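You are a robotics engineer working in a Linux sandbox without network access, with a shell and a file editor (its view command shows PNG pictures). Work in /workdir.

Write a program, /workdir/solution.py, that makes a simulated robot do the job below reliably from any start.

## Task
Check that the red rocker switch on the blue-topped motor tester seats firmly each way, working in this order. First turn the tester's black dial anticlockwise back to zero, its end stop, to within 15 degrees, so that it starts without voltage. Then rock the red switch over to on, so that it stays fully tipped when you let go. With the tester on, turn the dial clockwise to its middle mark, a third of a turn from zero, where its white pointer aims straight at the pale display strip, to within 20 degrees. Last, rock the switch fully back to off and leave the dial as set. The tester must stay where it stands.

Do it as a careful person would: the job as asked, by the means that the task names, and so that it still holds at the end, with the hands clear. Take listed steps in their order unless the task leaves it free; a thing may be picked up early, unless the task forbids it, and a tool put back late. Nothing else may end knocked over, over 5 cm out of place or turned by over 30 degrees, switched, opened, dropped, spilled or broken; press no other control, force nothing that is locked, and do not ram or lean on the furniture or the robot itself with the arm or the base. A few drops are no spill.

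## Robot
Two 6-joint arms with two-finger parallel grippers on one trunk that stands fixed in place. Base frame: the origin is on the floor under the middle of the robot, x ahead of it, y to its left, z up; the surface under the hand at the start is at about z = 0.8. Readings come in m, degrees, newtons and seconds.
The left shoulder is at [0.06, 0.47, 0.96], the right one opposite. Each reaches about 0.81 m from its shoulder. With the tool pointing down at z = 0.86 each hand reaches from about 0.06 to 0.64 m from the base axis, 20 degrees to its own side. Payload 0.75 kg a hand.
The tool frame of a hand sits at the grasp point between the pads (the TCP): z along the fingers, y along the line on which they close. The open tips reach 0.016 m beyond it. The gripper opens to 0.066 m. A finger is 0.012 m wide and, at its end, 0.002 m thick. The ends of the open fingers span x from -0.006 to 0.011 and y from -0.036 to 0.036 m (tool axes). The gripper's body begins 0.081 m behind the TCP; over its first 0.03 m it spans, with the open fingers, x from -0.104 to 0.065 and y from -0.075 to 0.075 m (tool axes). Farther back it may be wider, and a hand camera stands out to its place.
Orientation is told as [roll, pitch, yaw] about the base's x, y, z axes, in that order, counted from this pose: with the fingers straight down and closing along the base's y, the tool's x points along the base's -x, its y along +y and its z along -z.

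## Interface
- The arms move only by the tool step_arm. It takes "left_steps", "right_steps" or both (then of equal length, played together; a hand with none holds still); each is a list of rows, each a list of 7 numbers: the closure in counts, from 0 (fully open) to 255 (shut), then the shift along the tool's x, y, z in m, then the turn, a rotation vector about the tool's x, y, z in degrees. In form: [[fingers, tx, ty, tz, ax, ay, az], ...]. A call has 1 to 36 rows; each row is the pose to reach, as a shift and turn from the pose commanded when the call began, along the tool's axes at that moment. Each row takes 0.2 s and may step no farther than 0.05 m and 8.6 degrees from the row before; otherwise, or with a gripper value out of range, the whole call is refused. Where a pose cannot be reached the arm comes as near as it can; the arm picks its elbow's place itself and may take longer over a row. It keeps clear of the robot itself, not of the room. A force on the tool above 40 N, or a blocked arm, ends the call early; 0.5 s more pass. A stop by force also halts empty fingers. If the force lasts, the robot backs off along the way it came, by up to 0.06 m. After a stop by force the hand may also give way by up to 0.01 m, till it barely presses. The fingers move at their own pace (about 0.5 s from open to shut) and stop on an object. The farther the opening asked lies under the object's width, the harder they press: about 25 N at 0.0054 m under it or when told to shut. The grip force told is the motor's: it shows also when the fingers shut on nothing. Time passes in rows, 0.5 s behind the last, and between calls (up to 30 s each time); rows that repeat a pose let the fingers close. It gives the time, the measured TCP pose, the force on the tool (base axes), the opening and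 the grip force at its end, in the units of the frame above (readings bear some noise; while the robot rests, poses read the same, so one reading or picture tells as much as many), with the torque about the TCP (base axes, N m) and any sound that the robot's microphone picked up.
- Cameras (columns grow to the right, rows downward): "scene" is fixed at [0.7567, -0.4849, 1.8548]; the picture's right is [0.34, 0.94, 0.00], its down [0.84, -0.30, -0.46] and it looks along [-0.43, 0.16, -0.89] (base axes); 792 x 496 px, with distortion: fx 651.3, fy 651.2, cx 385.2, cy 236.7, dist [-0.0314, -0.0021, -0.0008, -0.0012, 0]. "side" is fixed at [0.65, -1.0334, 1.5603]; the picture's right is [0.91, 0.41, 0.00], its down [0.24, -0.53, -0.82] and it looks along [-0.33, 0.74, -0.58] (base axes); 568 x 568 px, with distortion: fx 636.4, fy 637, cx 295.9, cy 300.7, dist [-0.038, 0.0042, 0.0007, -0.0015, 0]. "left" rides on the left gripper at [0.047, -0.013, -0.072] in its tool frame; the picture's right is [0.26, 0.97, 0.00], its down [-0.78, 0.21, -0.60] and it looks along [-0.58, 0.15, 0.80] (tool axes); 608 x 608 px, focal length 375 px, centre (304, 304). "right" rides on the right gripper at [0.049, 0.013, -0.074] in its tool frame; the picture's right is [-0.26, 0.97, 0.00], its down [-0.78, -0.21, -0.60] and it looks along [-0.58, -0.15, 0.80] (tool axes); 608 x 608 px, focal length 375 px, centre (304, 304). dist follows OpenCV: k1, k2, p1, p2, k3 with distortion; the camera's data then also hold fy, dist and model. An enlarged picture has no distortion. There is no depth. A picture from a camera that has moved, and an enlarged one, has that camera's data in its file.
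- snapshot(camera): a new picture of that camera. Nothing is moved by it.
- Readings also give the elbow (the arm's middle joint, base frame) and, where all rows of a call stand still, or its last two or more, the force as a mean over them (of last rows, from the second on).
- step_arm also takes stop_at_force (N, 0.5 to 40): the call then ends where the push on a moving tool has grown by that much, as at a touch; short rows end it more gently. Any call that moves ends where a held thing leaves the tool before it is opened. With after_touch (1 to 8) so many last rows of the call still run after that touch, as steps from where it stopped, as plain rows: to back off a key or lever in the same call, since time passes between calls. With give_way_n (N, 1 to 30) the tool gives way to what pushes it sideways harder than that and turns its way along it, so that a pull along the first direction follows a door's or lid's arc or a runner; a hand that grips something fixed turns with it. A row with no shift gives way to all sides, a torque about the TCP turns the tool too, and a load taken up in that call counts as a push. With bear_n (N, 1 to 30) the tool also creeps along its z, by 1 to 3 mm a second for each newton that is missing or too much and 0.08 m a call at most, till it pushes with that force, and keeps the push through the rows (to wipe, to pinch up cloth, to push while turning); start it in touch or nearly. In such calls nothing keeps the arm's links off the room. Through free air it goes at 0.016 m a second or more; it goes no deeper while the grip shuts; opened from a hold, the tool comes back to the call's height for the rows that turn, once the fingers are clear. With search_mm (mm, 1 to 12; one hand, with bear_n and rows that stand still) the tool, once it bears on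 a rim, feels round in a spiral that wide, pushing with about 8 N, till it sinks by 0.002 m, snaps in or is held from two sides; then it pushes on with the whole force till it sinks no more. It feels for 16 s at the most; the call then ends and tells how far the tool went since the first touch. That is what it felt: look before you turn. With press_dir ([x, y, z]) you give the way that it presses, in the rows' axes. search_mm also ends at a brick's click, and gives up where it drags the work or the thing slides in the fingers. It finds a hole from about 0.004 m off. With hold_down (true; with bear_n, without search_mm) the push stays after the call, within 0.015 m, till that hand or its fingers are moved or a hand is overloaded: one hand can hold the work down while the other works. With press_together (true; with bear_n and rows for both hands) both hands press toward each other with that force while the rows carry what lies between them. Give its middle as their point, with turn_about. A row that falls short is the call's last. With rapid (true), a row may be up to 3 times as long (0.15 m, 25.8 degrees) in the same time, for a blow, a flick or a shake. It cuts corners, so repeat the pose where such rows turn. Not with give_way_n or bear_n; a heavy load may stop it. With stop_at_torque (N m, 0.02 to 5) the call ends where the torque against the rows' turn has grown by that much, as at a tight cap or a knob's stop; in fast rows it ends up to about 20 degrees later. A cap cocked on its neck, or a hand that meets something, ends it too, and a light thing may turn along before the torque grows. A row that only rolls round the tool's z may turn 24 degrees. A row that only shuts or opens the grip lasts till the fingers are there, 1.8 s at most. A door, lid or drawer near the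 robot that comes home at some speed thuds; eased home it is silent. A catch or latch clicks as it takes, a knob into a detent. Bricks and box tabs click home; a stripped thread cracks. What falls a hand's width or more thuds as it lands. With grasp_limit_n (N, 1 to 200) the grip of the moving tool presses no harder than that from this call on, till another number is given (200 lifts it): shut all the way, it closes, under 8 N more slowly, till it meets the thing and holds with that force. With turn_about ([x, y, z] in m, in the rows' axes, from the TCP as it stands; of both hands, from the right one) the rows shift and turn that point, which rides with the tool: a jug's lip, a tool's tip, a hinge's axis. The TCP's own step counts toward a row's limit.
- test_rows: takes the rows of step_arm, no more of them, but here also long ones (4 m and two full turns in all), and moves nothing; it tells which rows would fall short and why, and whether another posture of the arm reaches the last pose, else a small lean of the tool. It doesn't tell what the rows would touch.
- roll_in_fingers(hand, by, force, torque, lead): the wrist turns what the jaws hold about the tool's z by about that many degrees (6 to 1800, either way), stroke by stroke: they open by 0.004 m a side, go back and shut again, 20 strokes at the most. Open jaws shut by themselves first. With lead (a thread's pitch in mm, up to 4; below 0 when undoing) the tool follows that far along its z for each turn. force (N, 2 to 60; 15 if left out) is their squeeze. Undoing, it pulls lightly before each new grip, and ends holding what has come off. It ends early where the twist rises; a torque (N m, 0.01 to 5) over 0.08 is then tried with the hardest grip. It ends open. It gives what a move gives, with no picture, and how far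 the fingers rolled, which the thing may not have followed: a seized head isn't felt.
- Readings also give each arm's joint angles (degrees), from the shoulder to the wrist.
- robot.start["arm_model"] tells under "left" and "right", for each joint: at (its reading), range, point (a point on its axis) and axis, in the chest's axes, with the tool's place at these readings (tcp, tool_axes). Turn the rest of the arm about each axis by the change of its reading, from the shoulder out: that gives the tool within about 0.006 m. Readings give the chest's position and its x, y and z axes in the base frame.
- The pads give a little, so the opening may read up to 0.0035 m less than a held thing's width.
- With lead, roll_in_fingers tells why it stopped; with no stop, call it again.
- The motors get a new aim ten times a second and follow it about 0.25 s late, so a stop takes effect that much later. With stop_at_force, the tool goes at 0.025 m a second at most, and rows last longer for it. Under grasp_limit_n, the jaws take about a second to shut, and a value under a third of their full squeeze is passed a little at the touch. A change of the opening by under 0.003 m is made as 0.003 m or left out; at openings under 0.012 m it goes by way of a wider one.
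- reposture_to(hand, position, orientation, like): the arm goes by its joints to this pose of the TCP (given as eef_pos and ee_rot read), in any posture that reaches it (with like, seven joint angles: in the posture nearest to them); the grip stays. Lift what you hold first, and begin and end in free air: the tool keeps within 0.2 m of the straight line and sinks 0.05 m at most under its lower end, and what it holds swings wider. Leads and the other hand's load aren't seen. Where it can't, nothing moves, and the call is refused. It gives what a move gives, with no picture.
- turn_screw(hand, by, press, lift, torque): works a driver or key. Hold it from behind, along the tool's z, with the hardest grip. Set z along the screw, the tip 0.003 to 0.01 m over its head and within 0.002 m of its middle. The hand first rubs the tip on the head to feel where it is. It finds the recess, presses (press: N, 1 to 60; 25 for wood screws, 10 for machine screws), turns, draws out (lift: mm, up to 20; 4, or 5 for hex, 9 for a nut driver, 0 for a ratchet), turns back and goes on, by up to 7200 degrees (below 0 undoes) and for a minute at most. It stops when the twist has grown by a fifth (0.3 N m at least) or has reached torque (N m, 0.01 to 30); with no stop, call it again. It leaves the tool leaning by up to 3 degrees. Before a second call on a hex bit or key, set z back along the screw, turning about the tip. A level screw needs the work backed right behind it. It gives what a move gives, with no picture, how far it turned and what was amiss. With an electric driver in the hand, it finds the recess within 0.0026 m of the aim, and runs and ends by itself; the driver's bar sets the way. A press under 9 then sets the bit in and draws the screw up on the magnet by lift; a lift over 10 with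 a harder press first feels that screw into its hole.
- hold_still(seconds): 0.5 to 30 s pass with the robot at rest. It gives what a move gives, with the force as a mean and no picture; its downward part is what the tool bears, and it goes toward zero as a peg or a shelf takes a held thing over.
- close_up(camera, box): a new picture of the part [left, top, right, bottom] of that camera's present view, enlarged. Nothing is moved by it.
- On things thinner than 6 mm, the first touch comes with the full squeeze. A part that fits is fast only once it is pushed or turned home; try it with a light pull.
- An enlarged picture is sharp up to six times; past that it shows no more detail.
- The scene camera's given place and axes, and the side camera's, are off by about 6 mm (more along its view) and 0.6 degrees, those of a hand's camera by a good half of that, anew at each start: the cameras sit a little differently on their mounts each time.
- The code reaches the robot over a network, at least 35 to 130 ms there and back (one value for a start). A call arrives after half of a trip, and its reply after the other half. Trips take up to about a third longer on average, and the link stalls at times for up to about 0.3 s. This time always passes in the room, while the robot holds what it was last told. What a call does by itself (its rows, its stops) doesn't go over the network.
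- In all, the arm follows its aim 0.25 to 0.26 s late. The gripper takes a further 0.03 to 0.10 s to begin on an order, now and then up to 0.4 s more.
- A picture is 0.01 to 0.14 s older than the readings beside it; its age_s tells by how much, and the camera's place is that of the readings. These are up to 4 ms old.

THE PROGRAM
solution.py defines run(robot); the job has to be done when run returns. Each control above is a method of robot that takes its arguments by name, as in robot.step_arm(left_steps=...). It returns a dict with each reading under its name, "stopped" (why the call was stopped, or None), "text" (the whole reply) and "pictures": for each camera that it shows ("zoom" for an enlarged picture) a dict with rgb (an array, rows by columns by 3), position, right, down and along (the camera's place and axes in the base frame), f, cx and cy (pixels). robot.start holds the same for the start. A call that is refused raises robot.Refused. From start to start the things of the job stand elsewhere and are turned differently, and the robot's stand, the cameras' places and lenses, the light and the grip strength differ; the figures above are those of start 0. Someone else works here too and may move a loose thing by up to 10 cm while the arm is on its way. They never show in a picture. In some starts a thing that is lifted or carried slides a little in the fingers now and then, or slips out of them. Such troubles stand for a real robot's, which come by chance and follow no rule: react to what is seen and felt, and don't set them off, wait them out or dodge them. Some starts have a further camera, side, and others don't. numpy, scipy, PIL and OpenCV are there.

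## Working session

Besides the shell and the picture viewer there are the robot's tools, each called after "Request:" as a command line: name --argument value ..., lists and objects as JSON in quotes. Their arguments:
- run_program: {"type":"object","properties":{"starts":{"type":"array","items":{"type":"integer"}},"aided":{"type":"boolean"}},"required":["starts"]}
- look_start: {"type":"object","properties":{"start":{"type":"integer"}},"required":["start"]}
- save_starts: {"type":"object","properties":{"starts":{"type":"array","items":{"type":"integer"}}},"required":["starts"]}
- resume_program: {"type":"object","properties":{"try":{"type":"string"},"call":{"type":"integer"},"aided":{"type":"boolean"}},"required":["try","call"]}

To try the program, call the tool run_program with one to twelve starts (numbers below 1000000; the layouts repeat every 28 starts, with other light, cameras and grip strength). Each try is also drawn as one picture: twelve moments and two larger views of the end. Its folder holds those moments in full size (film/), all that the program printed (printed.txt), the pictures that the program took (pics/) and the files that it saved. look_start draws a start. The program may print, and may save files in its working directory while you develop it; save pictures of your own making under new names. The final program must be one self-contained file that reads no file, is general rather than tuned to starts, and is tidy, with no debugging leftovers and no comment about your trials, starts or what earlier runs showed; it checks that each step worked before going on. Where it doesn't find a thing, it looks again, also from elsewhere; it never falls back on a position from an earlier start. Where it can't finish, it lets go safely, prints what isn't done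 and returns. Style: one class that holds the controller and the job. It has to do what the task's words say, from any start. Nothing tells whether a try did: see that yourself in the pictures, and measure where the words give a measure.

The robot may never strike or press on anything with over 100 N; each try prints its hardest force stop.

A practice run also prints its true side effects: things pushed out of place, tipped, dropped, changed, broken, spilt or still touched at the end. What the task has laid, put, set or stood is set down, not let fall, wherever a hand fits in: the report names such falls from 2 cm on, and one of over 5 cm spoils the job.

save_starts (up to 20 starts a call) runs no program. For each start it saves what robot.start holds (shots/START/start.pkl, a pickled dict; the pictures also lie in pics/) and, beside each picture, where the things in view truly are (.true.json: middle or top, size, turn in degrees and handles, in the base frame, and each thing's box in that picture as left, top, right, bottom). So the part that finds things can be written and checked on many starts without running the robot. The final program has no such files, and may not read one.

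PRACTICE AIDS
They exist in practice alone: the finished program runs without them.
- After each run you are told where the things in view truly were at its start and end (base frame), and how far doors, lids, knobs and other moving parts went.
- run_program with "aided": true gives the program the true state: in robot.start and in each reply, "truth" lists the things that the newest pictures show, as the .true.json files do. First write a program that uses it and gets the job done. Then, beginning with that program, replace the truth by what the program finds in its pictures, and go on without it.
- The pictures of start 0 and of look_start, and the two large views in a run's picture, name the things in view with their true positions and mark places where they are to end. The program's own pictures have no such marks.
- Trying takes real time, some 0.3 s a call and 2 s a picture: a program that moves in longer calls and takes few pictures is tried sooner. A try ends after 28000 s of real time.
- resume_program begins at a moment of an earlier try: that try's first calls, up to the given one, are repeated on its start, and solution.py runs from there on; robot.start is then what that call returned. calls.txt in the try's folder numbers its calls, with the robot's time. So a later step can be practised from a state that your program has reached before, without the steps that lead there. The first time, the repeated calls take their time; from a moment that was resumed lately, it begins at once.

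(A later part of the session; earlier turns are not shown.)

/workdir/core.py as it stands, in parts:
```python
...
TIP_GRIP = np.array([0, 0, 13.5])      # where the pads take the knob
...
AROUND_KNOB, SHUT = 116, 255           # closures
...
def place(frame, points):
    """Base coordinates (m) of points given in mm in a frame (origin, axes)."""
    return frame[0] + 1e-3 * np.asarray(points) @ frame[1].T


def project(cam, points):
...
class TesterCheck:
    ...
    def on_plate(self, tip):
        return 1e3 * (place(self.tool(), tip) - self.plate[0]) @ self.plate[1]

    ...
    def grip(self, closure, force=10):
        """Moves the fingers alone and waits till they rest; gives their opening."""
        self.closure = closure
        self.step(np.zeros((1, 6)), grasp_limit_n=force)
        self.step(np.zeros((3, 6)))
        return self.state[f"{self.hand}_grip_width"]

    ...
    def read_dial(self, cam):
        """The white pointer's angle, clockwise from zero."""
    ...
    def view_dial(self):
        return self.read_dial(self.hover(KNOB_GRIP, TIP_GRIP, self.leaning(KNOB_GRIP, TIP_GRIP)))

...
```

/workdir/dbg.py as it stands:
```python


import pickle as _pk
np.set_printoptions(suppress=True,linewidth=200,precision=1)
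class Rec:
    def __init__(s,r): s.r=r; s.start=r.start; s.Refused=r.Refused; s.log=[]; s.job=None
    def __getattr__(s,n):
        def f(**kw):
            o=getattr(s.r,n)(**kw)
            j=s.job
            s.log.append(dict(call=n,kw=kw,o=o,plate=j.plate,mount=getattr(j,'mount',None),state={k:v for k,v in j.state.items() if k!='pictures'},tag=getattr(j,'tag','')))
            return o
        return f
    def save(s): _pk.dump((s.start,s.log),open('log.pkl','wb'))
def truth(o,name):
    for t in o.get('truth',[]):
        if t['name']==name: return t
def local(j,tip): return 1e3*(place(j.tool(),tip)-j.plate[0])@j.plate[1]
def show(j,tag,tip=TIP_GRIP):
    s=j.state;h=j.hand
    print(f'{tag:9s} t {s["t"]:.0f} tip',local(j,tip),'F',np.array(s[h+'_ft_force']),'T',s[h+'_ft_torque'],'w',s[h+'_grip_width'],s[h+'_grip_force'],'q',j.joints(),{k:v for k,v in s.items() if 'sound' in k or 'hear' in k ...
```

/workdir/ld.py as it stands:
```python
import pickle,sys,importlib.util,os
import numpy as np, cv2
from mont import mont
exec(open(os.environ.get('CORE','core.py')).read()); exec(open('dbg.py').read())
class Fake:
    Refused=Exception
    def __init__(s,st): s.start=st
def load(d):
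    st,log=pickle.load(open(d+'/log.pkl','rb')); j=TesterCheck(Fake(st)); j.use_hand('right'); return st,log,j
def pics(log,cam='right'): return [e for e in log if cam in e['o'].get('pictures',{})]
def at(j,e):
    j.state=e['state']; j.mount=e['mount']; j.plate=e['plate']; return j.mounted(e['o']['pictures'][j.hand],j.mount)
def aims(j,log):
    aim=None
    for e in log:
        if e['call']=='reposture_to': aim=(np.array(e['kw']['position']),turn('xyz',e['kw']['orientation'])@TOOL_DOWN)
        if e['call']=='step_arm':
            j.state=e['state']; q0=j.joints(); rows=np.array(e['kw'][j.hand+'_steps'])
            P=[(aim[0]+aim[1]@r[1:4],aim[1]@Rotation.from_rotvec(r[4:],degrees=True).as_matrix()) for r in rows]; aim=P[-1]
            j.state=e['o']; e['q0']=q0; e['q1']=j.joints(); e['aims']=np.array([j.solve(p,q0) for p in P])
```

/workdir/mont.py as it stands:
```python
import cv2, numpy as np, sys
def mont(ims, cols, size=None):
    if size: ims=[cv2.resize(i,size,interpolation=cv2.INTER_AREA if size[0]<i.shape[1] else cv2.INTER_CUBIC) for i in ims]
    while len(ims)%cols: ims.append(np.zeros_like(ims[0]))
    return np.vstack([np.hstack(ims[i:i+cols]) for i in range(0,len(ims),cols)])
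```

```bash
cd /workdir; sed 's/ at \[.*//' runs/014_start8/trace.txt | cut -c1-160; cat > v4.py <<'E'
from ld import *
ims=[]
for d in sys.argv[1:]:
    st,log,j=load(d)
    for i,e in enumerate(log[:-1]):
        if 'right' not in e['o'].get('pictures',{}) or e['plate'] is None or log[i-1]['call']!='step_arm' : continue
        cam=at(j,e); j.plate=log[i+1]['plate']
        if j.on_plate(TIP_GRIP)[0]<-20: continue
        try: j.read_dial(cam); continue
        except Trouble: pass
        im=cv2.resize(cam['rgb'][...,::-1],None,fx=3,fy=3,interpolation=cv2.INTER_CUBIC)
        a=np.radians(210-truth(e['o'],'volts dial')['now'])
        for r in (0,2.5,10.6): cv2.circle(im,tuple(((project(cam,place(j.plate,[r*np.cos(a),r*np.sin(a),20.2]))+.5)*3).astype(int)),2,(0,0,255),-1)
        ims+=[cam['rgb'][...,::-1],cv2.getRectSubPix(im,(608,608),tuple((project(cam,place(j.plate,[0,0,12]))+.5)*3))]
        print(d,i)
cv2.imwrite('view/a.png',mont(ims[:8],2))
E
python3 v4.py runs/014_start8
```

```text
t 13 dial 60 marks [0, 24] [true dial 60.0 sw -12.0
  reach [-1.1 -0.9 -1.5] calls 6 marks [16, 16] lean 35 1.2/+0.0 2.0/-5.6 0.3/-1.3
  twist -36 w [0.0227, 0.0227, 0.0227, 0.0357, 0.0357]
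t 30 dial 38 marks [13, 13] [true dial 35.6 sw -12.0
  reach [-1.   0.3  0.7] calls 2 marks [17, 17] lean 35 0.7/+0.5
  twist -36 w [0.0225, 0.0225, 0.0225, 0.0365, 0.0365]
t 43 dial 13 marks [14, 14] [true dial 11.6 sw -12.0
  reach [0.  0.2 0.8] calls 3 marks [19, 19] lean 35 1.5/-2.5 0.6/+0.8
  twist -21 w [0.022, 0.022, 0.0222, 0.0362, 0.0362]
t 57 dial 1 marks [19, 19] [true dial -0.0 sw -12.0
t 60 dial 0 marks [24, 24] [true dial -0.0 sw -12.0
t 67 rocker -13 marks [0, 9] [true dial -0.0 sw -12.0
  reach [ 0.1 -0.2  0.8] calls 4 marks [9, 9] lean 50 0.5/+0.6
  press [-56.    3.3   8.2]
      [-55.6   4.4  12.8] [6. 3. 5.] 
      [-55.1   5.    9.8] [4. 3. 6.] 
      [-55.3   5.4   9.6] [4. 2. 7.] 
      [-55.5   5.9   6.9] [5. 4. 7.] click
      [-55.6   6.5   6.9] [8. 4. 8.] 
      [-56.5   7.5  20. ] [-3. -1. -2.] 
t 82 rocker 11 marks [12, 12] [true dial 0.0 sw 12.0
t 88 dial 0 marks [0, 23] [true dial 0.0 sw 12.0
  reach [-1.  -0.6  0.7] calls 4 marks [15, 15] lean 36 0.2/+0.5
  twist 35 w [0.0222, 0.0222, 0.0222, 0.0362, 0.0362]
t 102 dial 28 marks [18, 18] [true dial 27.4 sw 12.0
  reach [1.2 0.1 0.2] calls 2 marks [14, 14] lean 36 0.3/+0.0
  twist 35 w [0.0225, 0.0225, 0.0222, 0.0362, 0.0362]
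t 114 dial 53 marks [18, 18] [true dial 51.3 sw 12.0
  reach [ 0.8  0.  -1.1] calls 2 marks [13, 13] lean 36 0.3/-1.1
  twist 35 w [0.0227, 0.0227, 0.0227, 0.0355, 0.0355]
t 127 dial 76 marks [17, 17] [true dial 75.8 sw 12.0
  reach [ 1.   0.6 -0.2] calls 2 marks [14, 14] lean 36 0.6/-0.1
  twist 35 w [0.0227, 0.0227, 0.0225, 0.0355, 0.0355]
t 140 dial 103 marks [18, 18] [true dial 101.3 sw 12.0
  reach [ 1.   0.7 -0.7] calls 3 marks [19, 19] lean 36 1.4/+1.7 0.7/-0.4
  twist 23 w [0.0225, 0.0225, 0.0225, 0.0365, 0.0365]
t 155 dial 116 marks [18, 18] [true dial 116.1 sw 12.0
t 158 dial 117 marks [23, 23] [true dial 116.1 sw 12.0
t 165 rocker 11 marks [0, 10] [true dial 116.1 sw 12.0
  reach [-0.4  0.2  1.2] calls 4 marks [11, 11] lean 50 0.7/+1.3
  press [-56.   -9.7   8.2]
      [-55.4  -8.7   9.3] [-1. -2.  5.] 
      [-55.6  -8.1   9.2] [5. 3. 6.] 
      [-55.   -8.2   6.1] [14. 10.  8.] click
      [-55.   -8.1   6.2] [12.  8.  8.] 
      [-54.8  -8.5  19.6] [ 4.  4. -1.] 
t 179 rocker -13 marks [16, 16] [true dial 116.1 sw -12.0
Backing off: the dial's pointer cannot be made out
t 198 dial 117 marks [0, 24] [true dial 116.1 sw -12.0
Done: switched on and off, dial at its middle mark.
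runs/014_start8 120
```

View /workdir/view/a.png

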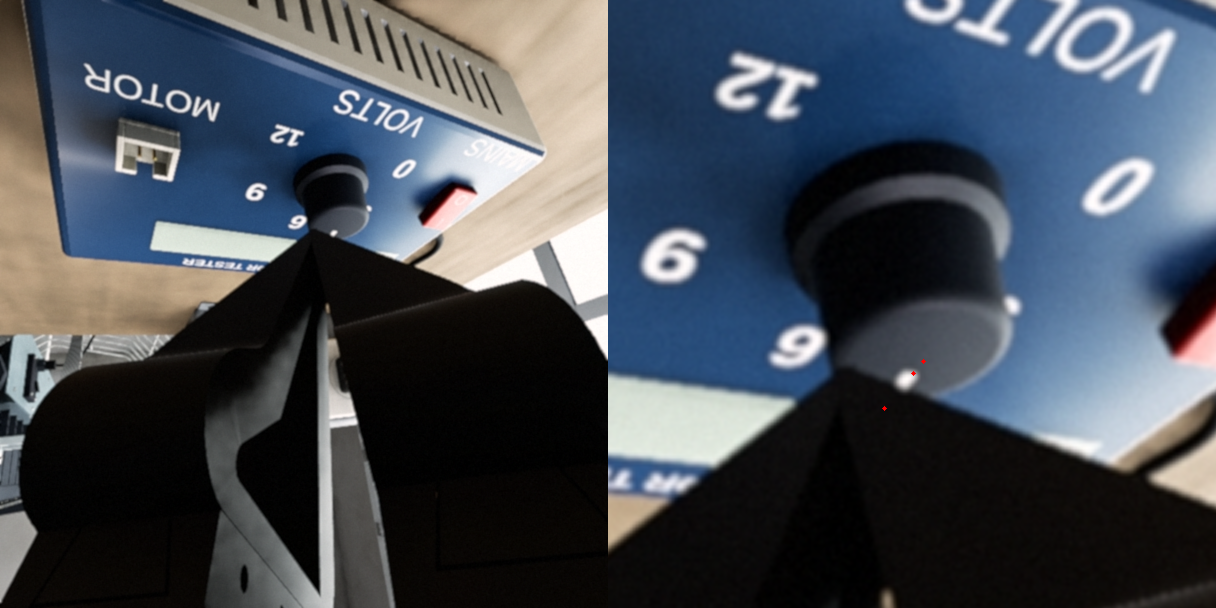

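```bash
cd /workdir && ls && wc -l core.py && cat core.py
```

```text
an1.py
an2.py
an3.py
an4.py
an5.py
an6.py
cal.pkl
cal1.py
cal2.py
core.py
core_v1.py
dbg.py
dev.py
e1.py
e2.py
e3.py
e4.py
e5.py
explib.py
fingV.npy
gen_model.py
kin.py
ld.py
meas.py
mk.sh
model.py
mont.py
pics
rd.py
rect.py
runs
shots
solution.py
start0
summ.py
t1.py
t2.py
t3.py
t4.py
t5.py
t6.py
tips.npy
v1.py
v2.py
v3.py
v4.py
view
vis.py
567 core.py
"""Checks the rocker switch of the motor tester: dial to zero, switch on, dial to 6, switch off."""
import cv2
import numpy as np
from scipy.ndimage import map_coordinates
from scipy.optimize import least_squares
from scipy.spatial.transform import Rotation

# The tester, in its plate frame (mm): origin on the dial's axis in the blue top,
# x along the print, y toward the display strip, z up.
GLYPHS = [  # character, middle x, middle y, width, height, stroke
    ("0", -24.2, -14.0, 6.4, 9.3, 1.7), ("3", -24.2, 14.0, 6.6, 9.3, 1.7),
    ("6", 0.0, 28.2, 6.5, 9.4, 1.7), ("9", 24.2, 14.0, 6.4, 9.3, 1.7),
    ("1", 21.3, -14.2, 2.9, 6.3, 1.2), ("2", 26.6, -14.1, 4.4, 6.4, 1.2),
    ("M", 49.6, -15.7, 6.2, 6.4, 0.9), ("O", 56.9, -15.7, 6.2, 6.6, 0.9),
    ("T", 63.1, -15.7, 5.2, 6.2, 0.9), ("O", 69.1, -15.7, 6.3, 6.6, 0.9),
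    ("R", 76.0, -15.8, 5.3, 6.3, 0.9),
    ("M", -68.2, -31.3, 7.5, 7.3, 1.0), ("A", -60.4, -31.3, 7.3, 7.3, 1.0),
    ("I", -55.5, -31.3, 1.1, 7.3, 1.0), ("N", -50.0, -31.3, 6.3, 7.3, 1.0),
    ("S", -42.8, -31.3, 6.1, 7.7, 1.0),
    ("V", -13.3, -31.3, 6.6, 7.3, 1.0), ("O", -6.0, -31.4, 7.0, 7.7, 1.0),
    ("L", 1.1, -31.4, 4.9, 7.3, 1.0), ("T", 6.1, -31.4, 5.9, 7.3, 1.0),
    ("S", 12.7, -31.4, 6.0, 7.7, 1.0),
]
STRIP = (-68.8, 41.4, 56.0, 63.6)  # left, bottom, right, top
SHEET = (-90, -50, 100, 80)        # the area drawn of the plate
PLATE_HEIGHT = 0.052               # m over the bench
BENCH_Z = 0.8
PRINT_RADIUS = 110                 # from the dial's axis to the farthest print
KNOB_GRIP = np.array([0, 0, 18.5])
POINTER = (2.5, 10.6, 1.1, 20.2)   # inner and outer radius, half width, height
ZERO_MARK = 210                    # direction of the dial's zero, in degrees from x
MIDDLE = 120                       # degrees from zero to the middle mark
ROCKER_PIVOT = np.array([-56.0, -3.2, 0.0])
ROCKER_BOX = np.array([[x, y, z] for z in (0, 6.6) for x, y in ((-6.5, -10.5), (6.5, -10.5), (6.5, 10.5), (-6.5, 10.5))])
ROCKER_TILT = 12                   # degrees, when fully tipped
ON, OFF = 1, -1                    # the end of the rocker, along y, that is pressed down

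# The gripper, in the tool frame (mm). Outline edges of each finger's end, with y
# counted outward from its pad; the first set is the finger farther from the camera.
FINGER_EDGES = np.array([
    [[[10.3, 6, 4.3], [7.6, 2.5, 15.8]], [[6.5, .4, 18.3], [0, .4, 18.3]], [[-3.6, .4, 15.8], [-6.4, .4, 2.3]]],
    [[[10.6, 6, 4.3], [7.8, 2.5, 15.8]], [[6.5, .4, 18.3], [0, .4, 18.3]], [[-3.3, .4, 15.8], [-4.4, .4, 2.3]]],
])
TIP_GRIP = np.array([0, 0, 13.5])      # where the pads take the knob
TIP_CORNER = np.array([7.5, 0, 17.5])  # lowest point of the leaning fingers
AROUND_KNOB, SHUT = 116, 255           # closures
TOOL_DOWN = np.diag([-1.0, 1.0, -1.0])
JOINTS = [0, 1, 3, 4, 5, 6]  # the readings' entries that are real joints
MIN_BEND = 42                # degrees kept in the elbow, where the arm is well behaved
ATTEMPTS = 8


class Trouble(Exception):
    """A step cannot go on as planned."""


def turn(axes, angles):
    return Rotation.from_euler(axes, angles, degrees=True).as_matrix()


def place(frame, points):
    """Base coordinates (m) of points given in mm in a frame (origin, axes)."""
    return frame[0] + 1e-3 * np.asarray(points) @ frame[1].T


def project(cam, points):
    d = points - cam["position"]
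    depth = np.maximum(d @ cam["along"], 1e-3)
    x, y = d @ cam["right"] / depth, d @ cam["down"] / depth
    if cam.get("dist") is not None:
        k1, k2, p1, p2, k3 = cam["dist"]
        r = np.minimum(x * x + y * y, 1.5)
        s = 1 + r * (k1 + r * (k2 + r * k3))
        x, y = (x * s + 2 * p1 * x * y + p2 * (r + 2 * x * x),
                y * s + 2 * p2 * x * y + p1 * (r + 2 * y * y))
    return np.stack([cam["cx"] + cam["f"] * x, cam["cy"] + cam.get("fy", cam["f"]) * y], -1) - 0.5


def sample(image, pixels, order=1):
    return map_coordinates(image, [pixels[..., 1], pixels[..., 0]], order=order, mode="nearest")


def flatten(cam, image, frame, area, res):
    """The picture as seen square on a frame's xy plane, and where the picture covers it."""
    x, y = np.meshgrid(np.arange(area[0], area[2], res) + res / 2, np.arange(area[3], area[1], -res) - res / 2)
    uv = project(cam, place(frame, np.stack([x, y, 0 * x], -1))).astype(np.float32)
    covered = ((uv >= 0) & (uv <= np.array(image.shape[1::-1]) - 1)).all(-1)
    return cv2.remap(image, uv[..., 0], uv[..., 1], cv2.INTER_LINEAR, borderMode=cv2.BORDER_REPLICATE), covered


def blur(image, sigma):
    return cv2.GaussianBlur(image, (0, 0), sigma)


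def detail(image, res):
    """Print-sized detail, scaled to the local contrast."""
    band = blur(image, 0.9 / res) - blur(image, 3.5 / res)
    return band / np.sqrt(blur(band * band, 5 / res) + 25)


class TesterCheck:
    def __init__(self, robot):
        self.robot = robot
        self.state = robot.start
        self.sheet = self.draw_plate()
        self.plate = None  # the plate frame as the newest picture shows it
        self.closure = 0
        self.use_hand("right")

    # ---------------------------------------------------------------- arm model

    def use_hand(self, hand):
        self.hand = hand
        model = self.robot.start["arm_model"][hand]
        chest, axes = np.array(self.state["chest position"]), np.array(self.state["chest axes"])
        self.home = np.array(model["at"])[JOINTS]
        self.pivots = chest + np.array(model["point"])[JOINTS] @ axes
        self.axes = np.array(model["axis"])[JOINTS] @ axes
        self.axes /= np.linalg.norm(self.axes, axis=1, keepdims=True)
        self.home_tool = (chest + np.array(model["tcp"]) @ axes,
                          Rotation.from_matrix((np.array(model["tool_axes"]) @ axes).T).as_matrix())
        # How far each joint's aim must lead it (degrees) to move it down or up its scale.
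        self.lead = np.array([[-0.1, -3.0, -0.9, -0.25, -0.4, -0.15], [0.1, -0.35, 0.6, 0.25, 0.1, 0.15]])
        self.aim = None  # the commanded pose
        self.mount = np.zeros(4)  # hand camera's error: shift (mm, tool axes) and roll (degrees)

    def tool(self):
        return np.array(self.state[f"{self.hand}_eef_pos"]), turn("xyz", self.state[f"{self.hand}_ee_rot"]) @ TOOL_DOWN

    def joints(self):
        return self.solve(self.tool(), np.array(self.state[f"{self.hand}_joint angles"])[JOINTS])

    def forward(self, q):
        """Tool pose and Jacobian at these joint angles."""
        rot, shift, lines = np.eye(3), np.zeros(3), []
        for axis, pivot, angle in zip(self.axes, self.pivots, q - self.home):
            lines.append((rot @ axis, rot @ pivot + shift))
            step = Rotation.from_rotvec(axis * angle, degrees=True).as_matrix()
            shift, rot = shift + rot @ (pivot - step @ pivot), rot @ step
        tcp = rot @ self.home_tool[0] + shift
        return (tcp, rot @ self.home_tool[1]), np.array([np.r_[np.cross(a, tcp - p), a] for a, p in lines]).T

    def solve(self, pose, q):
        q = np.array(q, float)
        for _ in range(80):
            (tcp, rot), jac = self.forward(q)
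            miss = np.r_[pose[0] - tcp, Rotation.from_matrix(pose[1] @ rot.T).as_rotvec()]
            if np.abs(miss).max() < 1e-5:
                return q
            step = np.degrees(np.linalg.solve(jac.T @ jac + 1e-6 * np.eye(6), jac.T @ miss))
            q += step * min(1, 10 / np.abs(step).max())
        raise Trouble("a pose is out of reach")

    def leaning(self, point, tip, least=22):
        """The most upright tool axes with which `tip` reaches a plate point at a good elbow bend."""
        target = place(self.plate, point)
        shoulder, elbow, wrist = self.pivots[[1, 2, 4]]
        reach = (np.linalg.norm(elbow - shoulder) + np.linalg.norm(wrist - elbow)) * np.cos(np.radians(MIN_BEND / 2))
        hand_length = np.linalg.norm(self.home_tool[0] - wrist)
        out = (target - shoulder) @ self.plate[1]
        for lean in np.arange(least, 58, 0.5):
            rot = self.plate[1] @ turn("yz", [-lean, np.degrees(np.arctan2(out[1], out[0]))]) @ TOOL_DOWN
            if np.linalg.norm(target - rot @ (1e-3 * tip + [0, 0, hand_length]) - shoulder) < reach:
                return rot
        raise Trouble("the tester is out of reach")

    def on_plate(self, tip):
        return 1e3 * (place(self.tool(), tip) - self.plate[0]) @ self.plate[1]

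    def outward(self, rot):
        """The level part of the fingers' direction, in the plate frame."""
        return (rot[:, 2] @ self.plate[1]) * [1, 1, 0]

    def pose_for(self, point, tip, rot):
        return place(self.plate, point) - 1e-3 * rot @ tip, rot

    # ------------------------------------------------------------------- motion

    def take(self, reply):
        self.state = reply
        if reply["stopped"]:
            raise Trouble(f"the arm stopped: {reply['stopped']}")

    def travel(self, pose):
        """Goes through free air to a pose; this also fixes the commanded pose."""
        like = np.insert(self.solve(pose, self.joints()), 2, 0)
        angles = Rotation.from_matrix(pose[1] @ TOOL_DOWN).as_euler("xyz", degrees=True)
        self.take(self.robot.reposture_to(hand=self.hand, position=pose[0].tolist(),
                                          orientation=angles.tolist(), like=like.tolist()))
        self.aim = pose

    def play(self, aims, **options):
        """Sends a row for each set of joint aims, and more between those that lie far apart."""
        poses, last = [self.aim], self.solve(self.aim, aims[0])
        for q in aims:
            tcp, rot = self.forward(q)[0]
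            length = max(np.linalg.norm(tcp - poses[-1][0]) / 0.03, Rotation.from_matrix(rot.T @ poses[-1][1]).magnitude() / 0.1)
            poses += [self.forward(v)[0] for v in np.linspace(last, q, int(length) + 2)[1:]]
            last = q
        (start, rot), self.aim = poses[0], poses[-1]
        self.step([[*(p - start) @ rot, *Rotation.from_matrix(rot.T @ r).as_rotvec(degrees=True)] for p, r in poses[1:]], **options)

    def step(self, moves, **options):
        rows = [[self.closure, *map(float, move)] for move in moves]
        self.take(self.robot.step_arm(**{f"{self.hand}_steps": rows}, **options))

    def grip(self, closure, force=10):
        """Moves the fingers alone and waits till they rest; gives their opening."""
        self.closure = closure
        self.step(np.zeros((1, 6)), grasp_limit_n=force)
        self.step(np.zeros((3, 6)))
        return self.state[f"{self.hand}_grip_width"]

    def drive(self, goal, pace=0.015):
        """Moves the joints to `goal`, leading each by its friction, and leaves them without strain."""
        q = self.joints()
        moves = np.abs(goal - q) > 0.06
        side = (goal > q).astype(int)
        slack = self.lead.mean(0)
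        lead = np.where(moves, self.lead[side, range(6)], slack)
        distance = np.linalg.norm(self.forward(goal)[0][0] - self.tool()[0])
        count = int(min(20, max(distance / pace, np.abs(goal - q).max() / 4)) + 1)
        self.play([*np.linspace(q + lead, goal + lead, count + 1), goal + lead, goal + lead, goal + slack])
        short = np.clip(goal - self.joints(), -0.6, 0.6)
        self.lead[side, range(6)] += 0.6 * short * moves

    def settle(self, pose, within, tries):
        """Brings the read pose to within so many mm of `pose`, twice that in height."""
        for _ in range(tries):
            q = self.joints()
            goal = self.solve(pose, q)
            if abs(goal[2] - q[2]) < 1:  # the elbow is too sticky for small moves, so the others make up for it
                jac = self.forward(q)[1] * [[1], [1], [1], [0.03], [0.03], [0.03]]
                goal = q + np.linalg.lstsq(jac * [1, 1, 0, 1, 1, 1], jac @ (goal - q), rcond=1e-6)[0]
            self.drive(goal)
            if np.linalg.norm((self.tool()[0] - pose[0]) * [1e3, 1e3, 500]) < within:
                return

    # ------------------------------------------------------------------- vision

    @staticmethod
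    def draw_plate():
        """The plate's print at 0.1 mm a pixel."""
        def pixel(x, y):
            return round(10 * (x - SHEET[0])), round(10 * (SHEET[3] - y))

        sheet = np.zeros(pixel(SHEET[2], SHEET[1])[::-1], np.uint8)
        for char, x, y, width, height, stroke in GLYPHS:
            glyph = cv2.putText(np.zeros((200, 200), np.uint8), char, (30, 170), cv2.FONT_HERSHEY_SIMPLEX, 6, 255)
            rows, cols = ((v - (v.min() + v.max()) / 2) / max(np.ptp(v), 1) for v in np.nonzero(glyph))
            for row, col in zip(rows, cols):
                cv2.circle(sheet, pixel(x + col * (width - stroke), y - row * (height - stroke)), round(5 * stroke), 255, -1)
        cv2.rectangle(sheet, pixel(*STRIP[:2]), pixel(*STRIP[2:]), 200, -1)
        return sheet.astype(np.float32)

    def sheet_at(self, res):
        return cv2.resize(self.sheet, None, fx=0.1 / res, fy=0.1 / res, interpolation=cv2.INTER_AREA)

    def search_plate(self, cam, guess, reach, turns, scales=(0,), res=1.0):
        """Best match of the whole print within `reach` mm of a guessed frame."""
        sheet, models = detail(self.sheet_at(res), res), []
        dial, size = np.array([-SHEET[0], SHEET[3]]) / res - 0.5, round(2 * PRINT_RADIUS / res)
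        for angle in turns:
            warp = cv2.getRotationMatrix2D(dial.tolist(), float(angle), 1)
            warp[:, 2] += (size - 1) / 2 - dial
            models.append(cv2.warpAffine(sheet, warp, (size, size)))
        best, found = -np.inf, guess
        for scale in scales:
            frame = guess[0] + scale * (cam["position"] - guess[0]), guess[1]
            area = (reach + size * res / 2) * np.array([-1, -1, 1, 1])
            flat, covered = flatten(cam, cam["rgb"][..., 0].astype(np.float32), frame, area, res)
            flat = detail(flat, res) * covered
            for angle, model in zip(turns, models):
                _, score, _, (col, row) = cv2.minMaxLoc(cv2.matchTemplate(flat, model, cv2.TM_CCORR))
                if score > best:
                    best, found = score, (place(frame, [col * res - reach, reach - row * res, 0]), guess[1] @ turn("z", angle))
        return found

    def match_marks(self, cam, frame, reach, res=0.25):
        """Plate points, their pixels and weights, for each mark found within `reach` mm."""
        def peak(a):
            return (a[0] - a[2]) / (2 * (a[0] - 2 * a[1] + a[2]) - 1e-9)

        flat, covered = flatten(cam, cam["rgb"][..., 0].astype(np.float32), frame, SHEET, res)
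        model, n = blur(self.sheet_at(res), 0.4 / res), round(reach / res)
        marks = [(x, y, max(w / 2 + 1.5, 4.5), h / 2 + 1.2) for _, x, y, w, h, _ in GLYPHS]
< truncated 30 characters > for x in STRIP[::2] for y in STRIP[1::2]]
        found = []
        for x, y, w, h in marks:
            c0, c1, r0, r1 = (round(v / res) for v in (x - w - SHEET[0], x + w - SHEET[0], SHEET[3] - y - h, SHEET[3] - y + h))
            scores = cv2.matchTemplate(flat[r0 - n:r1 + n, c0 - n:c1 + n], model[r0:r1, c0:c1], cv2.TM_CCOEFF_NORMED)
            _, score, _, (col, row) = cv2.minMaxLoc(scores)
            if covered[r0:r1, c0:c1].all() and score > 0.6 and 0 < row < 2 * n and 0 < col < 2 * n:
                dx, dy = col - n + peak(scores[row, col - 1:col + 2]), row - n + peak(scores[row - 1:row + 2, col])
                pixel = project(cam, place(frame, [x + dx * res, y - dy * res, 0]))
                found.append([x, y, 0, *pixel, min(1, (score - 0.45) / 0.35)])
        return np.split(np.reshape(found, (-1, 6)), [3, 5], axis=1)

    def fit_plate(self, cam, guess, doubt, reaches=(5, 3, 1.5, 1.5)):
        """Fits the plate frame to the marks; `doubt` is the guess's spread (3 mm, 3 degrees).

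        Gives the frame and the number of marks that agree with it."""
        def moved(v):
            return guess[0] + 1e-3 * v[:3], Rotation.from_rotvec(v[3:], degrees=True).as_matrix() @ guess[1]

        def misses(v):
            return project(cam, place(moved(v), points)) - pixels

        v = np.zeros(6)
        for reach in reaches:
            points, pixels, quality = self.match_marks(cam, moved(v), reach)
            if len(points) < 4:
                return guess, 0
            weight = quality
            for spread in (3 * reach, 1.5 * reach, 1, 1):
                v = least_squares(lambda v: np.r_[(weight * misses(v) / 0.6).ravel(), v / doubt], v).x
                weight = quality / np.hypot(1, np.linalg.norm(misses(v), axis=1, keepdims=True) / spread) ** 2
        return moved(v), int((np.linalg.norm(misses(v), axis=1) < 1.5).sum())

    def mounted(self, cam, mount):
        """The hand camera's data, corrected by a mount error."""
        roll = Rotation.from_rotvec(cam["along"] * mount[3], degrees=True).as_matrix()
        return {**cam, "position": cam["position"] + 1e-3 * self.tool()[1] @ mount[:3],
                "right": roll @ cam["right"], "down": roll @ cam["down"]}

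    def calibrate_camera(self):
        """Finds the hand camera's mount error from the open fingers' outlines; tells if they fit."""
        cam = self.snapshot(self.hand)
        tool, grey = self.tool(), blur(cam["rgb"].mean(2, dtype=np.float32), 1.0)
        near = np.sign((cam["position"] - tool[0]) @ tool[1][:, 1])
        points, normals = [], []
        for side, edges in zip((-near, near), FINGER_EDGES):
            for edge in (edges + [0, 500 * self.state[f"{self.hand}_grip_width"], 0]) * [1, side, 1]:
                dx, dy = np.diff(project(cam, place(tool, edge)), axis=0)[0]
                points.extend(np.linspace(*edge, 8))
                normals.extend([side * np.array([-dy, dx]) / np.hypot(dx, dy)] * 8)
        points, normals = np.array(points), np.array(normals)

        def outline(mount):
            return project(self.mounted(cam, mount), place(tool, points))

        shifts = np.stack(np.meshgrid(*[np.arange(-12, 12.1, 0.8)] * 3), -1).reshape(-1, 3)
        pixels, tone = project(cam, place(tool, points - shifts[:, None])), np.sqrt(grey)
        contrast = sample(tone, pixels + 3 * normals) - sample(tone, pixels - 3 * normals)
        mount = np.r_[shifts[np.minimum(contrast, 5).mean(1).argmax()], 0]
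        for reach in (6, 3):
            across = outline(mount) + np.arange(-reach, reach, 0.2)[:, None, None] * normals
            rise = np.gradient(sample(grey, across, order=3), 0.2, axis=0)
            edge, clear = across[rise.argmax(0), range(len(points))], rise.max(0) > 3
            fit = least_squares(lambda m: np.r_[((outline(m) - edge) * normals).sum(1) * clear, m / [20, 20, 20, 1]],
                                mount, loss="soft_l1", f_scale=0.5)
            mount = fit.x
        good = (clear & (np.abs(fit.fun[:-4]) < 1)).reshape(6, -1).mean(1).min() > 0.6
        if good:
            self.mount = mount
        return good

    def snapshot(self, camera):
        return self.robot.snapshot(camera=camera)["pictures"][camera]

    def picture(self):
        return self.mounted(self.snapshot(self.hand), self.mount)

    def look(self):
        """Takes a hand camera picture and updates the plate frame from it."""
        cam = self.picture()
        guesses = self.plate, self.search_plate(cam, self.plate, 25, [0], np.linspace(-0.1, 0.1, 7))
        frame, marks = max((self.fit_plate(cam, guess, (4, 4, 4, 0.8, 0.8, 0.8)) for guess in guesses), key=lambda fit: fit[1])
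        if marks < 5:
            raise Trouble("the hand camera has lost the tester's print")
        self.plate = frame
        return cam

    def spot_tester(self, cam):
        """Searches the bench in a picture for the tester, however it is turned; tells if it is there."""
        bench = np.array([0.5, np.clip(cam["position"][1], -0.2, 0.2), BENCH_Z + PLATE_HEIGHT]), np.eye(3)
        guess = self.search_plate(cam, bench, 750, range(0, 360, 4), res=1.5)
        frame, marks = self.fit_plate(cam, guess, (50, 50, 50, 0.01, 0.01, 5))
        if marks >= 8:
            self.plate = frame
        return marks >= 8

    def read_dial(self, cam):
        """The white pointer's angle, clockwise from zero."""
        inner, outer, half, height = POINTER
        along, across = (v.ravel() for v in np.meshgrid(np.arange(0.5, outer, 0.4), np.arange(-2.4, 2.5, 0.4)))
        bar = np.clip((half - np.abs(across)) / 0.6 + 0.5, 0, 1) * np.clip(along - inner + 0.5, 0, 1)
        bar = (bar - bar.mean()) / bar.std()
        angles, grey, scores = np.arange(-60, 300), cam["rgb"].mean(2, dtype=np.float32), []
        spots = np.exp(1j * np.radians(ZERO_MARK - angles))[:, None] * (along + 1j * across)
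        for lift in np.arange(-1, 1.1, 0.125):
            points = np.stack([spots.real, spots.imag, np.full(spots.shape, height + lift)], -1)
            seen = sample(grey, project(cam, place(self.plate, points)))
            scores.append((seen * bar).mean(1) / np.hypot(seen.std(1), 3) - 0.1 * lift ** 2)
        if np.max(scores) < 0.55:
            raise Trouble("the dial's pointer cannot be made out")
        return angles[np.max(scores, 0).argmax()]

    def read_rocker(self, cam):
        """The rocker's tilt toward on: that at which its faces best divide the picture's colours."""
        tilts = np.arange(-18, 19)
        faces = np.zeros((len(tilts), *cam["rgb"].shape[:2]), np.uint8)
        for tilt, labels in zip(tilts, faces):
            corners = ROCKER_PIVOT + ROCKER_BOX @ turn("x", -tilt).T
            corners[:, 2] = np.maximum(corners[:, 2], 0)
            pixels = project(cam, place(self.plate, corners))
            for label, face in enumerate(([0, 1, 5, 4], [1, 2, 6, 5], [2, 3, 7, 6], [3, 0, 4, 7], [4, 5, 6, 7]), 1):
                if cv2.contourArea(pixels[face].astype(np.float32), oriented=True) < 0:
                    cv2.fillConvexPoly(labels, np.int32(16 * pixels[face]), label, shift=4)
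        around = cv2.dilate(faces.max(0), np.ones((5, 5))) > 0
        rgb = cam["rgb"][around].astype(float)
        colours = np.c_[rgb / 255, 2 * rgb[:, 0] / (rgb.sum(1) + 30)]
        spreads = [sum(colours[labels == k].var(0).sum() * np.mean(labels == k) for k in np.unique(labels))
                   for labels in faces[:, around]]
        return tilts[np.argmin(spreads)]

    # ---------------------------------------------------------------------- job

    def find_tester(self):
        """Looks for the tester with the fixed cameras, then with each hand from over the bench."""
        def seen_from(bearing):
            rot = turn("yz", [-5, bearing])
            self.travel((self.pivots[1] + rot @ [0.38, 0, 0.08], rot @ TOOL_DOWN))
            return self.spot_tester(self.picture())

        for camera in ("scene", "side"):
            if camera in self.robot.start["pictures"] and self.spot_tester(self.snapshot(camera)):
                return
        for hand, inward in (("right", 1), ("left", -1)):
            self.use_hand(hand)
            found = any(seen_from(inward * bearing) for bearing in (35, 0, -35))
            self.travel(self.home_tool)
            if found:
                return
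        raise Trouble("the tester is not found")

    def approach(self):
        """Brings the nearer hand from its home over the tester and finds the plate with its camera."""
        self.find_tester()
        self.use_hand("left" if self.plate[0][1] > 0 else "right")
        calibrated = self.calibrate_camera()
        self.travel(self.pose_for(KNOB_GRIP, TIP_GRIP + [0, 0, 100], self.leaning(KNOB_GRIP, TIP_GRIP)))
        if not (calibrated or self.calibrate_camera()):
            raise Trouble("the hand camera does not make out the fingers")
        cam = self.picture()
        guess = self.search_plate(cam, self.plate, 120, range(-8, 9, 4), np.arange(-0.15, 0.16, 0.05))
        frame, marks = self.fit_plate(cam, guess, (30, 30, 30, 5, 5, 5))
        if marks < 8:
            raise Trouble("the hand camera does not find the tester")
        self.plate = frame

    def hover(self, point, tip, rot, back=40):
        """Holds `tip` some way back from a plate point, along the fingers, and looks."""
        self.settle(self.pose_for(point, tip + [0, 0, back], rot), within=4, tries=3)
        return self.look()

    def reach(self, point, tip, rot):
        """Brings `tip` to a plate point, with a look on the way, and confirms that with the camera."""
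        if np.linalg.norm(self.on_plate(tip) - point) > 20:
            self.hover(point, tip, rot, back=15)
        for _ in range(5):
            self.settle(self.pose_for(point, tip, rot), within=1.1, tries=6)
            self.look()
            miss = self.on_plate(tip) - point
            if np.hypot(*miss[:2]) < 1.5 and abs(miss[2]) < 2:
                return
        raise Trouble("the hand does not come to rest at its place")

    def twist(self, angle):
        """Takes the knob lightly, rolls the wrist by `angle` and lets go."""
        q = self.solve(self.aim, self.joints())
        try:
            if not 0.018 < self.grip(SHUT, force=5) < 0.029:
                raise Trouble("the fingers do not hold the knob")
            self.play([q + [0, 0, 0, 0, 0, roll] for roll in (*np.linspace(0, angle, 9), angle)])
        finally:
            self.grip(AROUND_KNOB)

    def view_dial(self):
        return self.read_dial(self.hover(KNOB_GRIP, TIP_GRIP, self.leaning(KNOB_GRIP, TIP_GRIP)))

    def set_dial(self, goal):
        """Turns the dial in strokes so short that the leaning fingers stay nearly level on the knob."""
        self.grip(AROUND_KNOB)
        angle = self.view_dial()
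        rot = self.leaning(KNOB_GRIP, TIP_GRIP)
        longest = 2 * np.degrees(np.arcsin(np.sin(np.radians(10)) / np.linalg.norm(self.outward(rot))))
        spare = 7 if goal == 0 else 4  # degrees for the pads' play, and to meet the end stop
        for _ in range(12):
            if abs(goal - angle) <= 4:
                break
            stroke = np.clip(1.1 * (goal - angle) + spare * np.sign(goal - angle), -longest, longest)
            self.reach(KNOB_GRIP, TIP_GRIP, rot @ turn("z", -stroke / 2))
            self.twist(stroke)
            angle = self.read_dial(self.look())
        angle = self.view_dial()
        if abs(goal - angle) > 8:
            raise Trouble(f"the dial stands at {angle} degrees")

    def press(self, point, way, rot):
        """Presses the rocker's raised end down along its arc till it has clicked, then lifts off."""
        lead = self.lead.mean(0)
        lead[1] = self.lead[1, 1]
        skid = 0.33 * self.outward(rot) / np.linalg.norm(self.outward(rot))  # of the soft arm, for each mm of depth
        clicked = False
        for depth in range(-2, 20, 3):
            aim = point + [0, 0.3 * way * np.clip(depth, 0, 5), -depth] - max(depth, 0) * skid
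            self.play([self.solve(self.pose_for(aim, TIP_CORNER, rot), self.joints()) + lead] * 2)
            if clicked:
                break
            clicked = "click" in str(self.state.get("heard"))
        self.drive(self.solve(self.pose_for(self.on_plate(TIP_CORNER) + [0, 0, 14], TIP_CORNER, rot), self.joints()))

    def set_switch(self, way):
        """Rocks the switch over with the shut fingers and sees that it stays fully tipped."""
        point = ROCKER_PIVOT + [0, 6.5 * way, 8.2]
        above = point + [0, 0, 7]
        rot = self.leaning(point, TIP_CORNER, least=49)  # more upright, the camera would miss the print
        if self.grip(SHUT) > 0.004:
            raise Trouble("the fingers do not shut")
        for presses_left in (3, 2, 1, 0):
            tilt = self.read_rocker(self.hover(above, TIP_CORNER, rot))
            if way * tilt > ROCKER_TILT - 5:
                return
            if presses_left:
                self.reach(above, TIP_CORNER, rot)
                self.press(point, way, rot)
        raise Trouble(f"the rocker stands at {tilt} degrees")

    def withdraw(self):
        """Rises straight up from wherever the hand is, opens it and takes it home; tells if it got there."""
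        for _ in range(3):
            try:
                if self.tool()[0][2] < BENCH_Z + 0.2:
                    up = self.tool()[1].T @ [0, 0, 0.02]
                    self.step([[*k * up, 0, 0, 0] for k in range(1, 6)])
                self.grip(0)
                self.travel(self.home_tool)
                return True
            except (Trouble, self.robot.Refused) as trouble:
                print(f"While withdrawing: {trouble}")
        return False

    def run(self):
        steps = [("turn the dial to zero", self.set_dial, 0),
                 ("switch on", self.set_switch, ON),
                 ("turn the dial to its middle mark", self.set_dial, MIDDLE),
                 ("switch off", self.set_switch, OFF)]
        done, confirmed = 0, False
        for _ in range(ATTEMPTS):
            try:
                self.approach()
                for _, action, goal in steps[done:]:
                    action(goal)
                    done += 1
                confirmed = abs(self.view_dial() - MIDDLE) <= 12
                if not confirmed:
                    done = 0
                    raise Trouble("the dial has not stayed as set")
            except (Trouble, self.robot.Refused) as trouble:
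                print(f"Backing off: {trouble}")
            clear = self.withdraw()
            if confirmed or not clear:
                break
        undone = [name for name, _, _ in steps[done:]]
        undone += ["see that the dial stays as set"] * (not confirmed) + ["take the hand clear"] * (not clear)
        print("Not done: " + "; ".join(undone) if undone else "Done: switched on and off, dial at its middle mark.")
```

```bash
cd /workdir && cat dbg.py dev.py ld.py t6.py; ls runs shots | head -80
```

```text
import pickle as _pk
np.set_printoptions(suppress=True,linewidth=200,precision=1)
class Rec:
    def __init__(s,r): s.r=r; s.start=r.start; s.Refused=r.Refused; s.log=[]; s.job=None
    def __getattr__(s,n):
        def f(**kw):
            o=getattr(s.r,n)(**kw)
            j=s.job
            s.log.append(dict(call=n,kw=kw,o=o,plate=j.plate,mount=getattr(j,'mount',None),state={k:v for k,v in j.state.items() if k!='pictures'},tag=getattr(j,'tag','')))
            return o
        return f
    def save(s): _pk.dump((s.start,s.log),open('log.pkl','wb'))
def truth(o,name):
    for t in o.get('truth',[]):
        if t['name']==name: return t
def local(j,tip): return 1e3*(place(j.tool(),tip)-j.plate[0])@j.plate[1]
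def show(j,tag,tip=TIP_GRIP):
    s=j.state;h=j.hand
    print(f'{tag:9s} t {s["t"]:.0f} tip',local(j,tip),'F',np.array(s[h+'_ft_force']),'T',s[h+'_ft_torque'],'w',s[h+'_grip_width'],s[h+'_grip_force'],'q',j.joints(),{k:v for k,v in s.items() if 'sound' in k or 'hear' in k})

class Dev(TesterCheck):
    tag=''; marks=[]
    def tr(s):
        o=s.robot.log[-1]['o']; d=truth(o,'volts dial'); w=truth(o,'tester power switch'); t=truth(o,'motor tester')
        return f"[true dial {d and d['now']} sw {w and w['now']} at {d and d['pivot']} yaw {t and t['yaw']}]"
    def fit_plate(s,*a,**k):
        r=super().fit_plate(*a,**k); s.marks=(s.marks+[r[1]])[-2:]; return r
    def read_dial(s,cam):
        r=super().read_dial(cam); print(f't {s.state["t"]:.0f} dial',r,'marks',s.marks,s.tr()); return r
    def read_rocker(s,cam):
        r=super().read_rocker(cam); print(f't {s.state["t"]:.0f} rocker',r,'marks',s.marks,s.tr()); return r
    def reach(s,point,tip,rot):
        n=len(s.robot.log); s.note=[]
        try: super().reach(point,tip,rot)
        finally: print('  reach',s.on_plate(tip)-point,'calls',len(s.robot.log)-n,'marks',s.marks,'lean',round(np.degrees(np.arccos(-rot[2,2]))),' | '.join(s.note))
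    def settle(s,pose,within,tries):
        s.errs=[]; s.goal=pose
        try: super().settle(pose,within,tries)
        finally:
            if within<2: s.note.append(' '.join(s.errs))
    def drive(s,*a,**k):
        super().drive(*a,**k); e=1e3*(s.tool()[0]-s.goal[0]); s.errs.append(f'{np.hypot(*e[:2]):.1f}/{e[2]:+.1f}')
    def twist(s,a):
        super().twist(a); print('  twist',round(a),'w',[e['o'][s.hand+'_grip_width'] for e in s.robot.log[-5:]])
    def press(s,point,way,rot):
        s.tag='press'; print('  press',point)
        try: super().press(point,way,rot)
        finally: s.tag=''
    def step(s,moves,**k):
        try: super().step(moves,**k)
        finally:
            if s.tag=='press': print('     ',s.on_plate(TIP_CORNER),np.array(s.state[s.hand+'_ft_force']).round(),s.state.get('heard',''))
def run(robot):
    r=Rec(robot); j=Dev(r); r.job=j
    import sys,io
    so=sys.stdout; sys.stdout=buf=io.StringIO()
    try: j.run()
    finally:
        r.save(); sys.stdout=so; open('trace.txt','w').write(buf.getvalue())
        print(''.join(l for l in buf.getvalue().splitlines(True) if l[0] not in 't '),end='')
        F=[np.linalg.norm(e['o'][j.hand+'_ft_force']) for e in r.log if j.hand+'_ft_force' in e['o']]
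        print('calls',len(r.log),'t',j.state['t'],'maxF',round(max(F)),'mount',j.mount)
import pickle,sys,importlib.util,os
import numpy as np, cv2
from mont import mont
exec(open(os.environ.get('CORE','core.py')).read()); exec(open('dbg.py').read())
class Fake:
    Refused=Exception
    def __init__(s,st): s.start=st
def load(d):
    st,log=pickle.load(open(d+'/log.pkl','rb')); j=TesterCheck(Fake(st)); j.use_hand('right'); return st,log,j
def pics(log,cam='right'): return [e for e in log if cam in e['o'].get('pictures',{})]
def at(j,e):
    j.state=e['state']; j.mount=e['mount']; j.plate=e['plate']; return j.mounted(e['o']['pictures'][j.hand],j.mount)
def aims(j,log):
    aim=None
    for e in log:
        if e['call']=='reposture_to': aim=(np.array(e['kw']['position']),turn('xyz',e['kw']['orientation'])@TOOL_DOWN)
        if e['call']=='step_arm':
            j.state=e['state']; q0=j.joints(); rows=np.array(e['kw'][j.hand+'_steps'])
            P=[(aim[0]+aim[1]@r[1:4],aim[1]@Rotation.from_rotvec(r[4:],degrees=True).as_matrix()) for r in rows]; aim=P[-1]
            j.state=e['o']; e['q0']=q0; e['q1']=j.joints(); e['aims']=np.array([j.solve(p,q0) for p in P])
from ld import *
import time,json
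data=pickle.load(open('cal.pkl','rb'))
st,log,j=load('runs/008_start2')
for d,i,tag,cam,pl,a,s,n in data:
    j.plate=pl
    try: r=j.read_dial(cam)-a
    except Trouble: r=np.nan
    try: k=j.read_rocker(cam)
    except Exception as e: k=repr(e)
    print(d,i,tag,n,'dial',a,round(r,1),'sw',s,k)
for k in range(40):
    st=pickle.load(open(f'shots/{k}/start.pkl','rb')); j=TesterCheck(Fake(st))
    T=[t for t in json.load(open(f'shots/{k}/pics/000_scene.true.json'))['things'] if t['name']=='volts dial'][0]['pivot']
    out=[]
    for c in ('scene','side'):
        if c in st['pictures']:
            t=time.time(); ok=j.spot_tester(st['pictures'][c]); out.append((c,ok,(1e3*(j.plate[0]-T)).round() if ok else None,round(np.degrees(np.arctan2(j.plate[1][1,0],j.plate[1][0,0]))) if ok else None,round(time.time()-t,1)))
    print(k,out,st['left_eef_pos'],st['right_eef_pos'])
runs:
003_start2
004_start2
005_start9
006_start7
007_start7
008_start2
009_start0
009_start16
009_start2
009_start7
010_start2
010_start7
011_start2
011_start7
012_start0
012_start16
012_start2
012_start7
013_start0
013_start10
013_start14
013_start19
013_start23
013_start8
014_start10
014_start19
014_start23
014_start8

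shots:
0
1
10
11
12
13
14
15
16
17
18
19
2
20
21
22
23
24
25
26
27
28
29
3
30
31
32
33
34
35
36
37
38
39
4
5
6
7
8
9
```

```bash
cd /workdir && python - <<'EOF'
s=open('core.py').read()
s=s.replace('''    def view_dial(self):
        return self.read_dial''','''    def view_dial(self):
        """Reads the dial from above, between the parted fingers."""
        if self.closure != AROUND_KNOB:
            self.grip(AROUND_KNOB)
        return self.read_dial''')
s=s.replace('''        self.grip(AROUND_KNOB)
        angle = self.view_dial()
        rot =''','''        angle = self.view_dial()
        rot =''')
open('core.py','w').write(s)
EOF
grep -n "view_dial" -A4 core.py | head -50; cat mk.sh; cat core.py dbg.py dev.py > solution.py; sed -n 278,284p core.py
```

```text
479:    def view_dial(self):
480-        """Reads the dial from above, between the parted fingers."""
481-        if self.closure != AROUND_KNOB:
482-            self.grip(AROUND_KNOB)
483-        return self.read_dial(self.hover(KNOB_GRIP, TIP_GRIP, self.leaning(KNOB_GRIP, TIP_GRIP)))
--
487:        angle = self.view_dial()
488-        rot = self.leaning(KNOB_GRIP, TIP_GRIP)
489-        longest = 2 * np.degrees(np.arcsin(np.sin(np.radians(10)) / np.linalg.norm(self.outward(rot))))
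490-        spare = 7 if goal == 0 else 4  # degrees for the pads' play, and to meet the end stop
491-        for _ in range(12):
--
498:        angle = self.view_dial()
499-        if abs(goal - angle) > 8:
500-            raise Trouble(f"the dial stands at {angle} degrees")
501-
502-    def press(self, point, way, rot):
--
558:                confirmed = abs(self.view_dial() - MIDDLE) <= 12
559-                if not confirmed:
560-                    done = 0
561-                    raise Trouble("the dial has not stayed as set")
562-            except (Trouble, self.robot.Refused) as trouble:
#!/bin/bash
( cat explib.py; grep -v "^from explib" kin.py; cat "$@" ) > solution.py

    def match_marks(self, cam, frame, reach, res=0.25):
        """Plate points, their pixels and weights, for each mark found within `reach` mm."""
        def peak(a):
            return (a[0] - a[2]) / (2 * (a[0] - 2 * a[1] + a[2]) - 1e-9)

        flat, covered = flatten(cam, cam["rgb"][..., 0].astype(np.float32), frame, SHEET, res)
```

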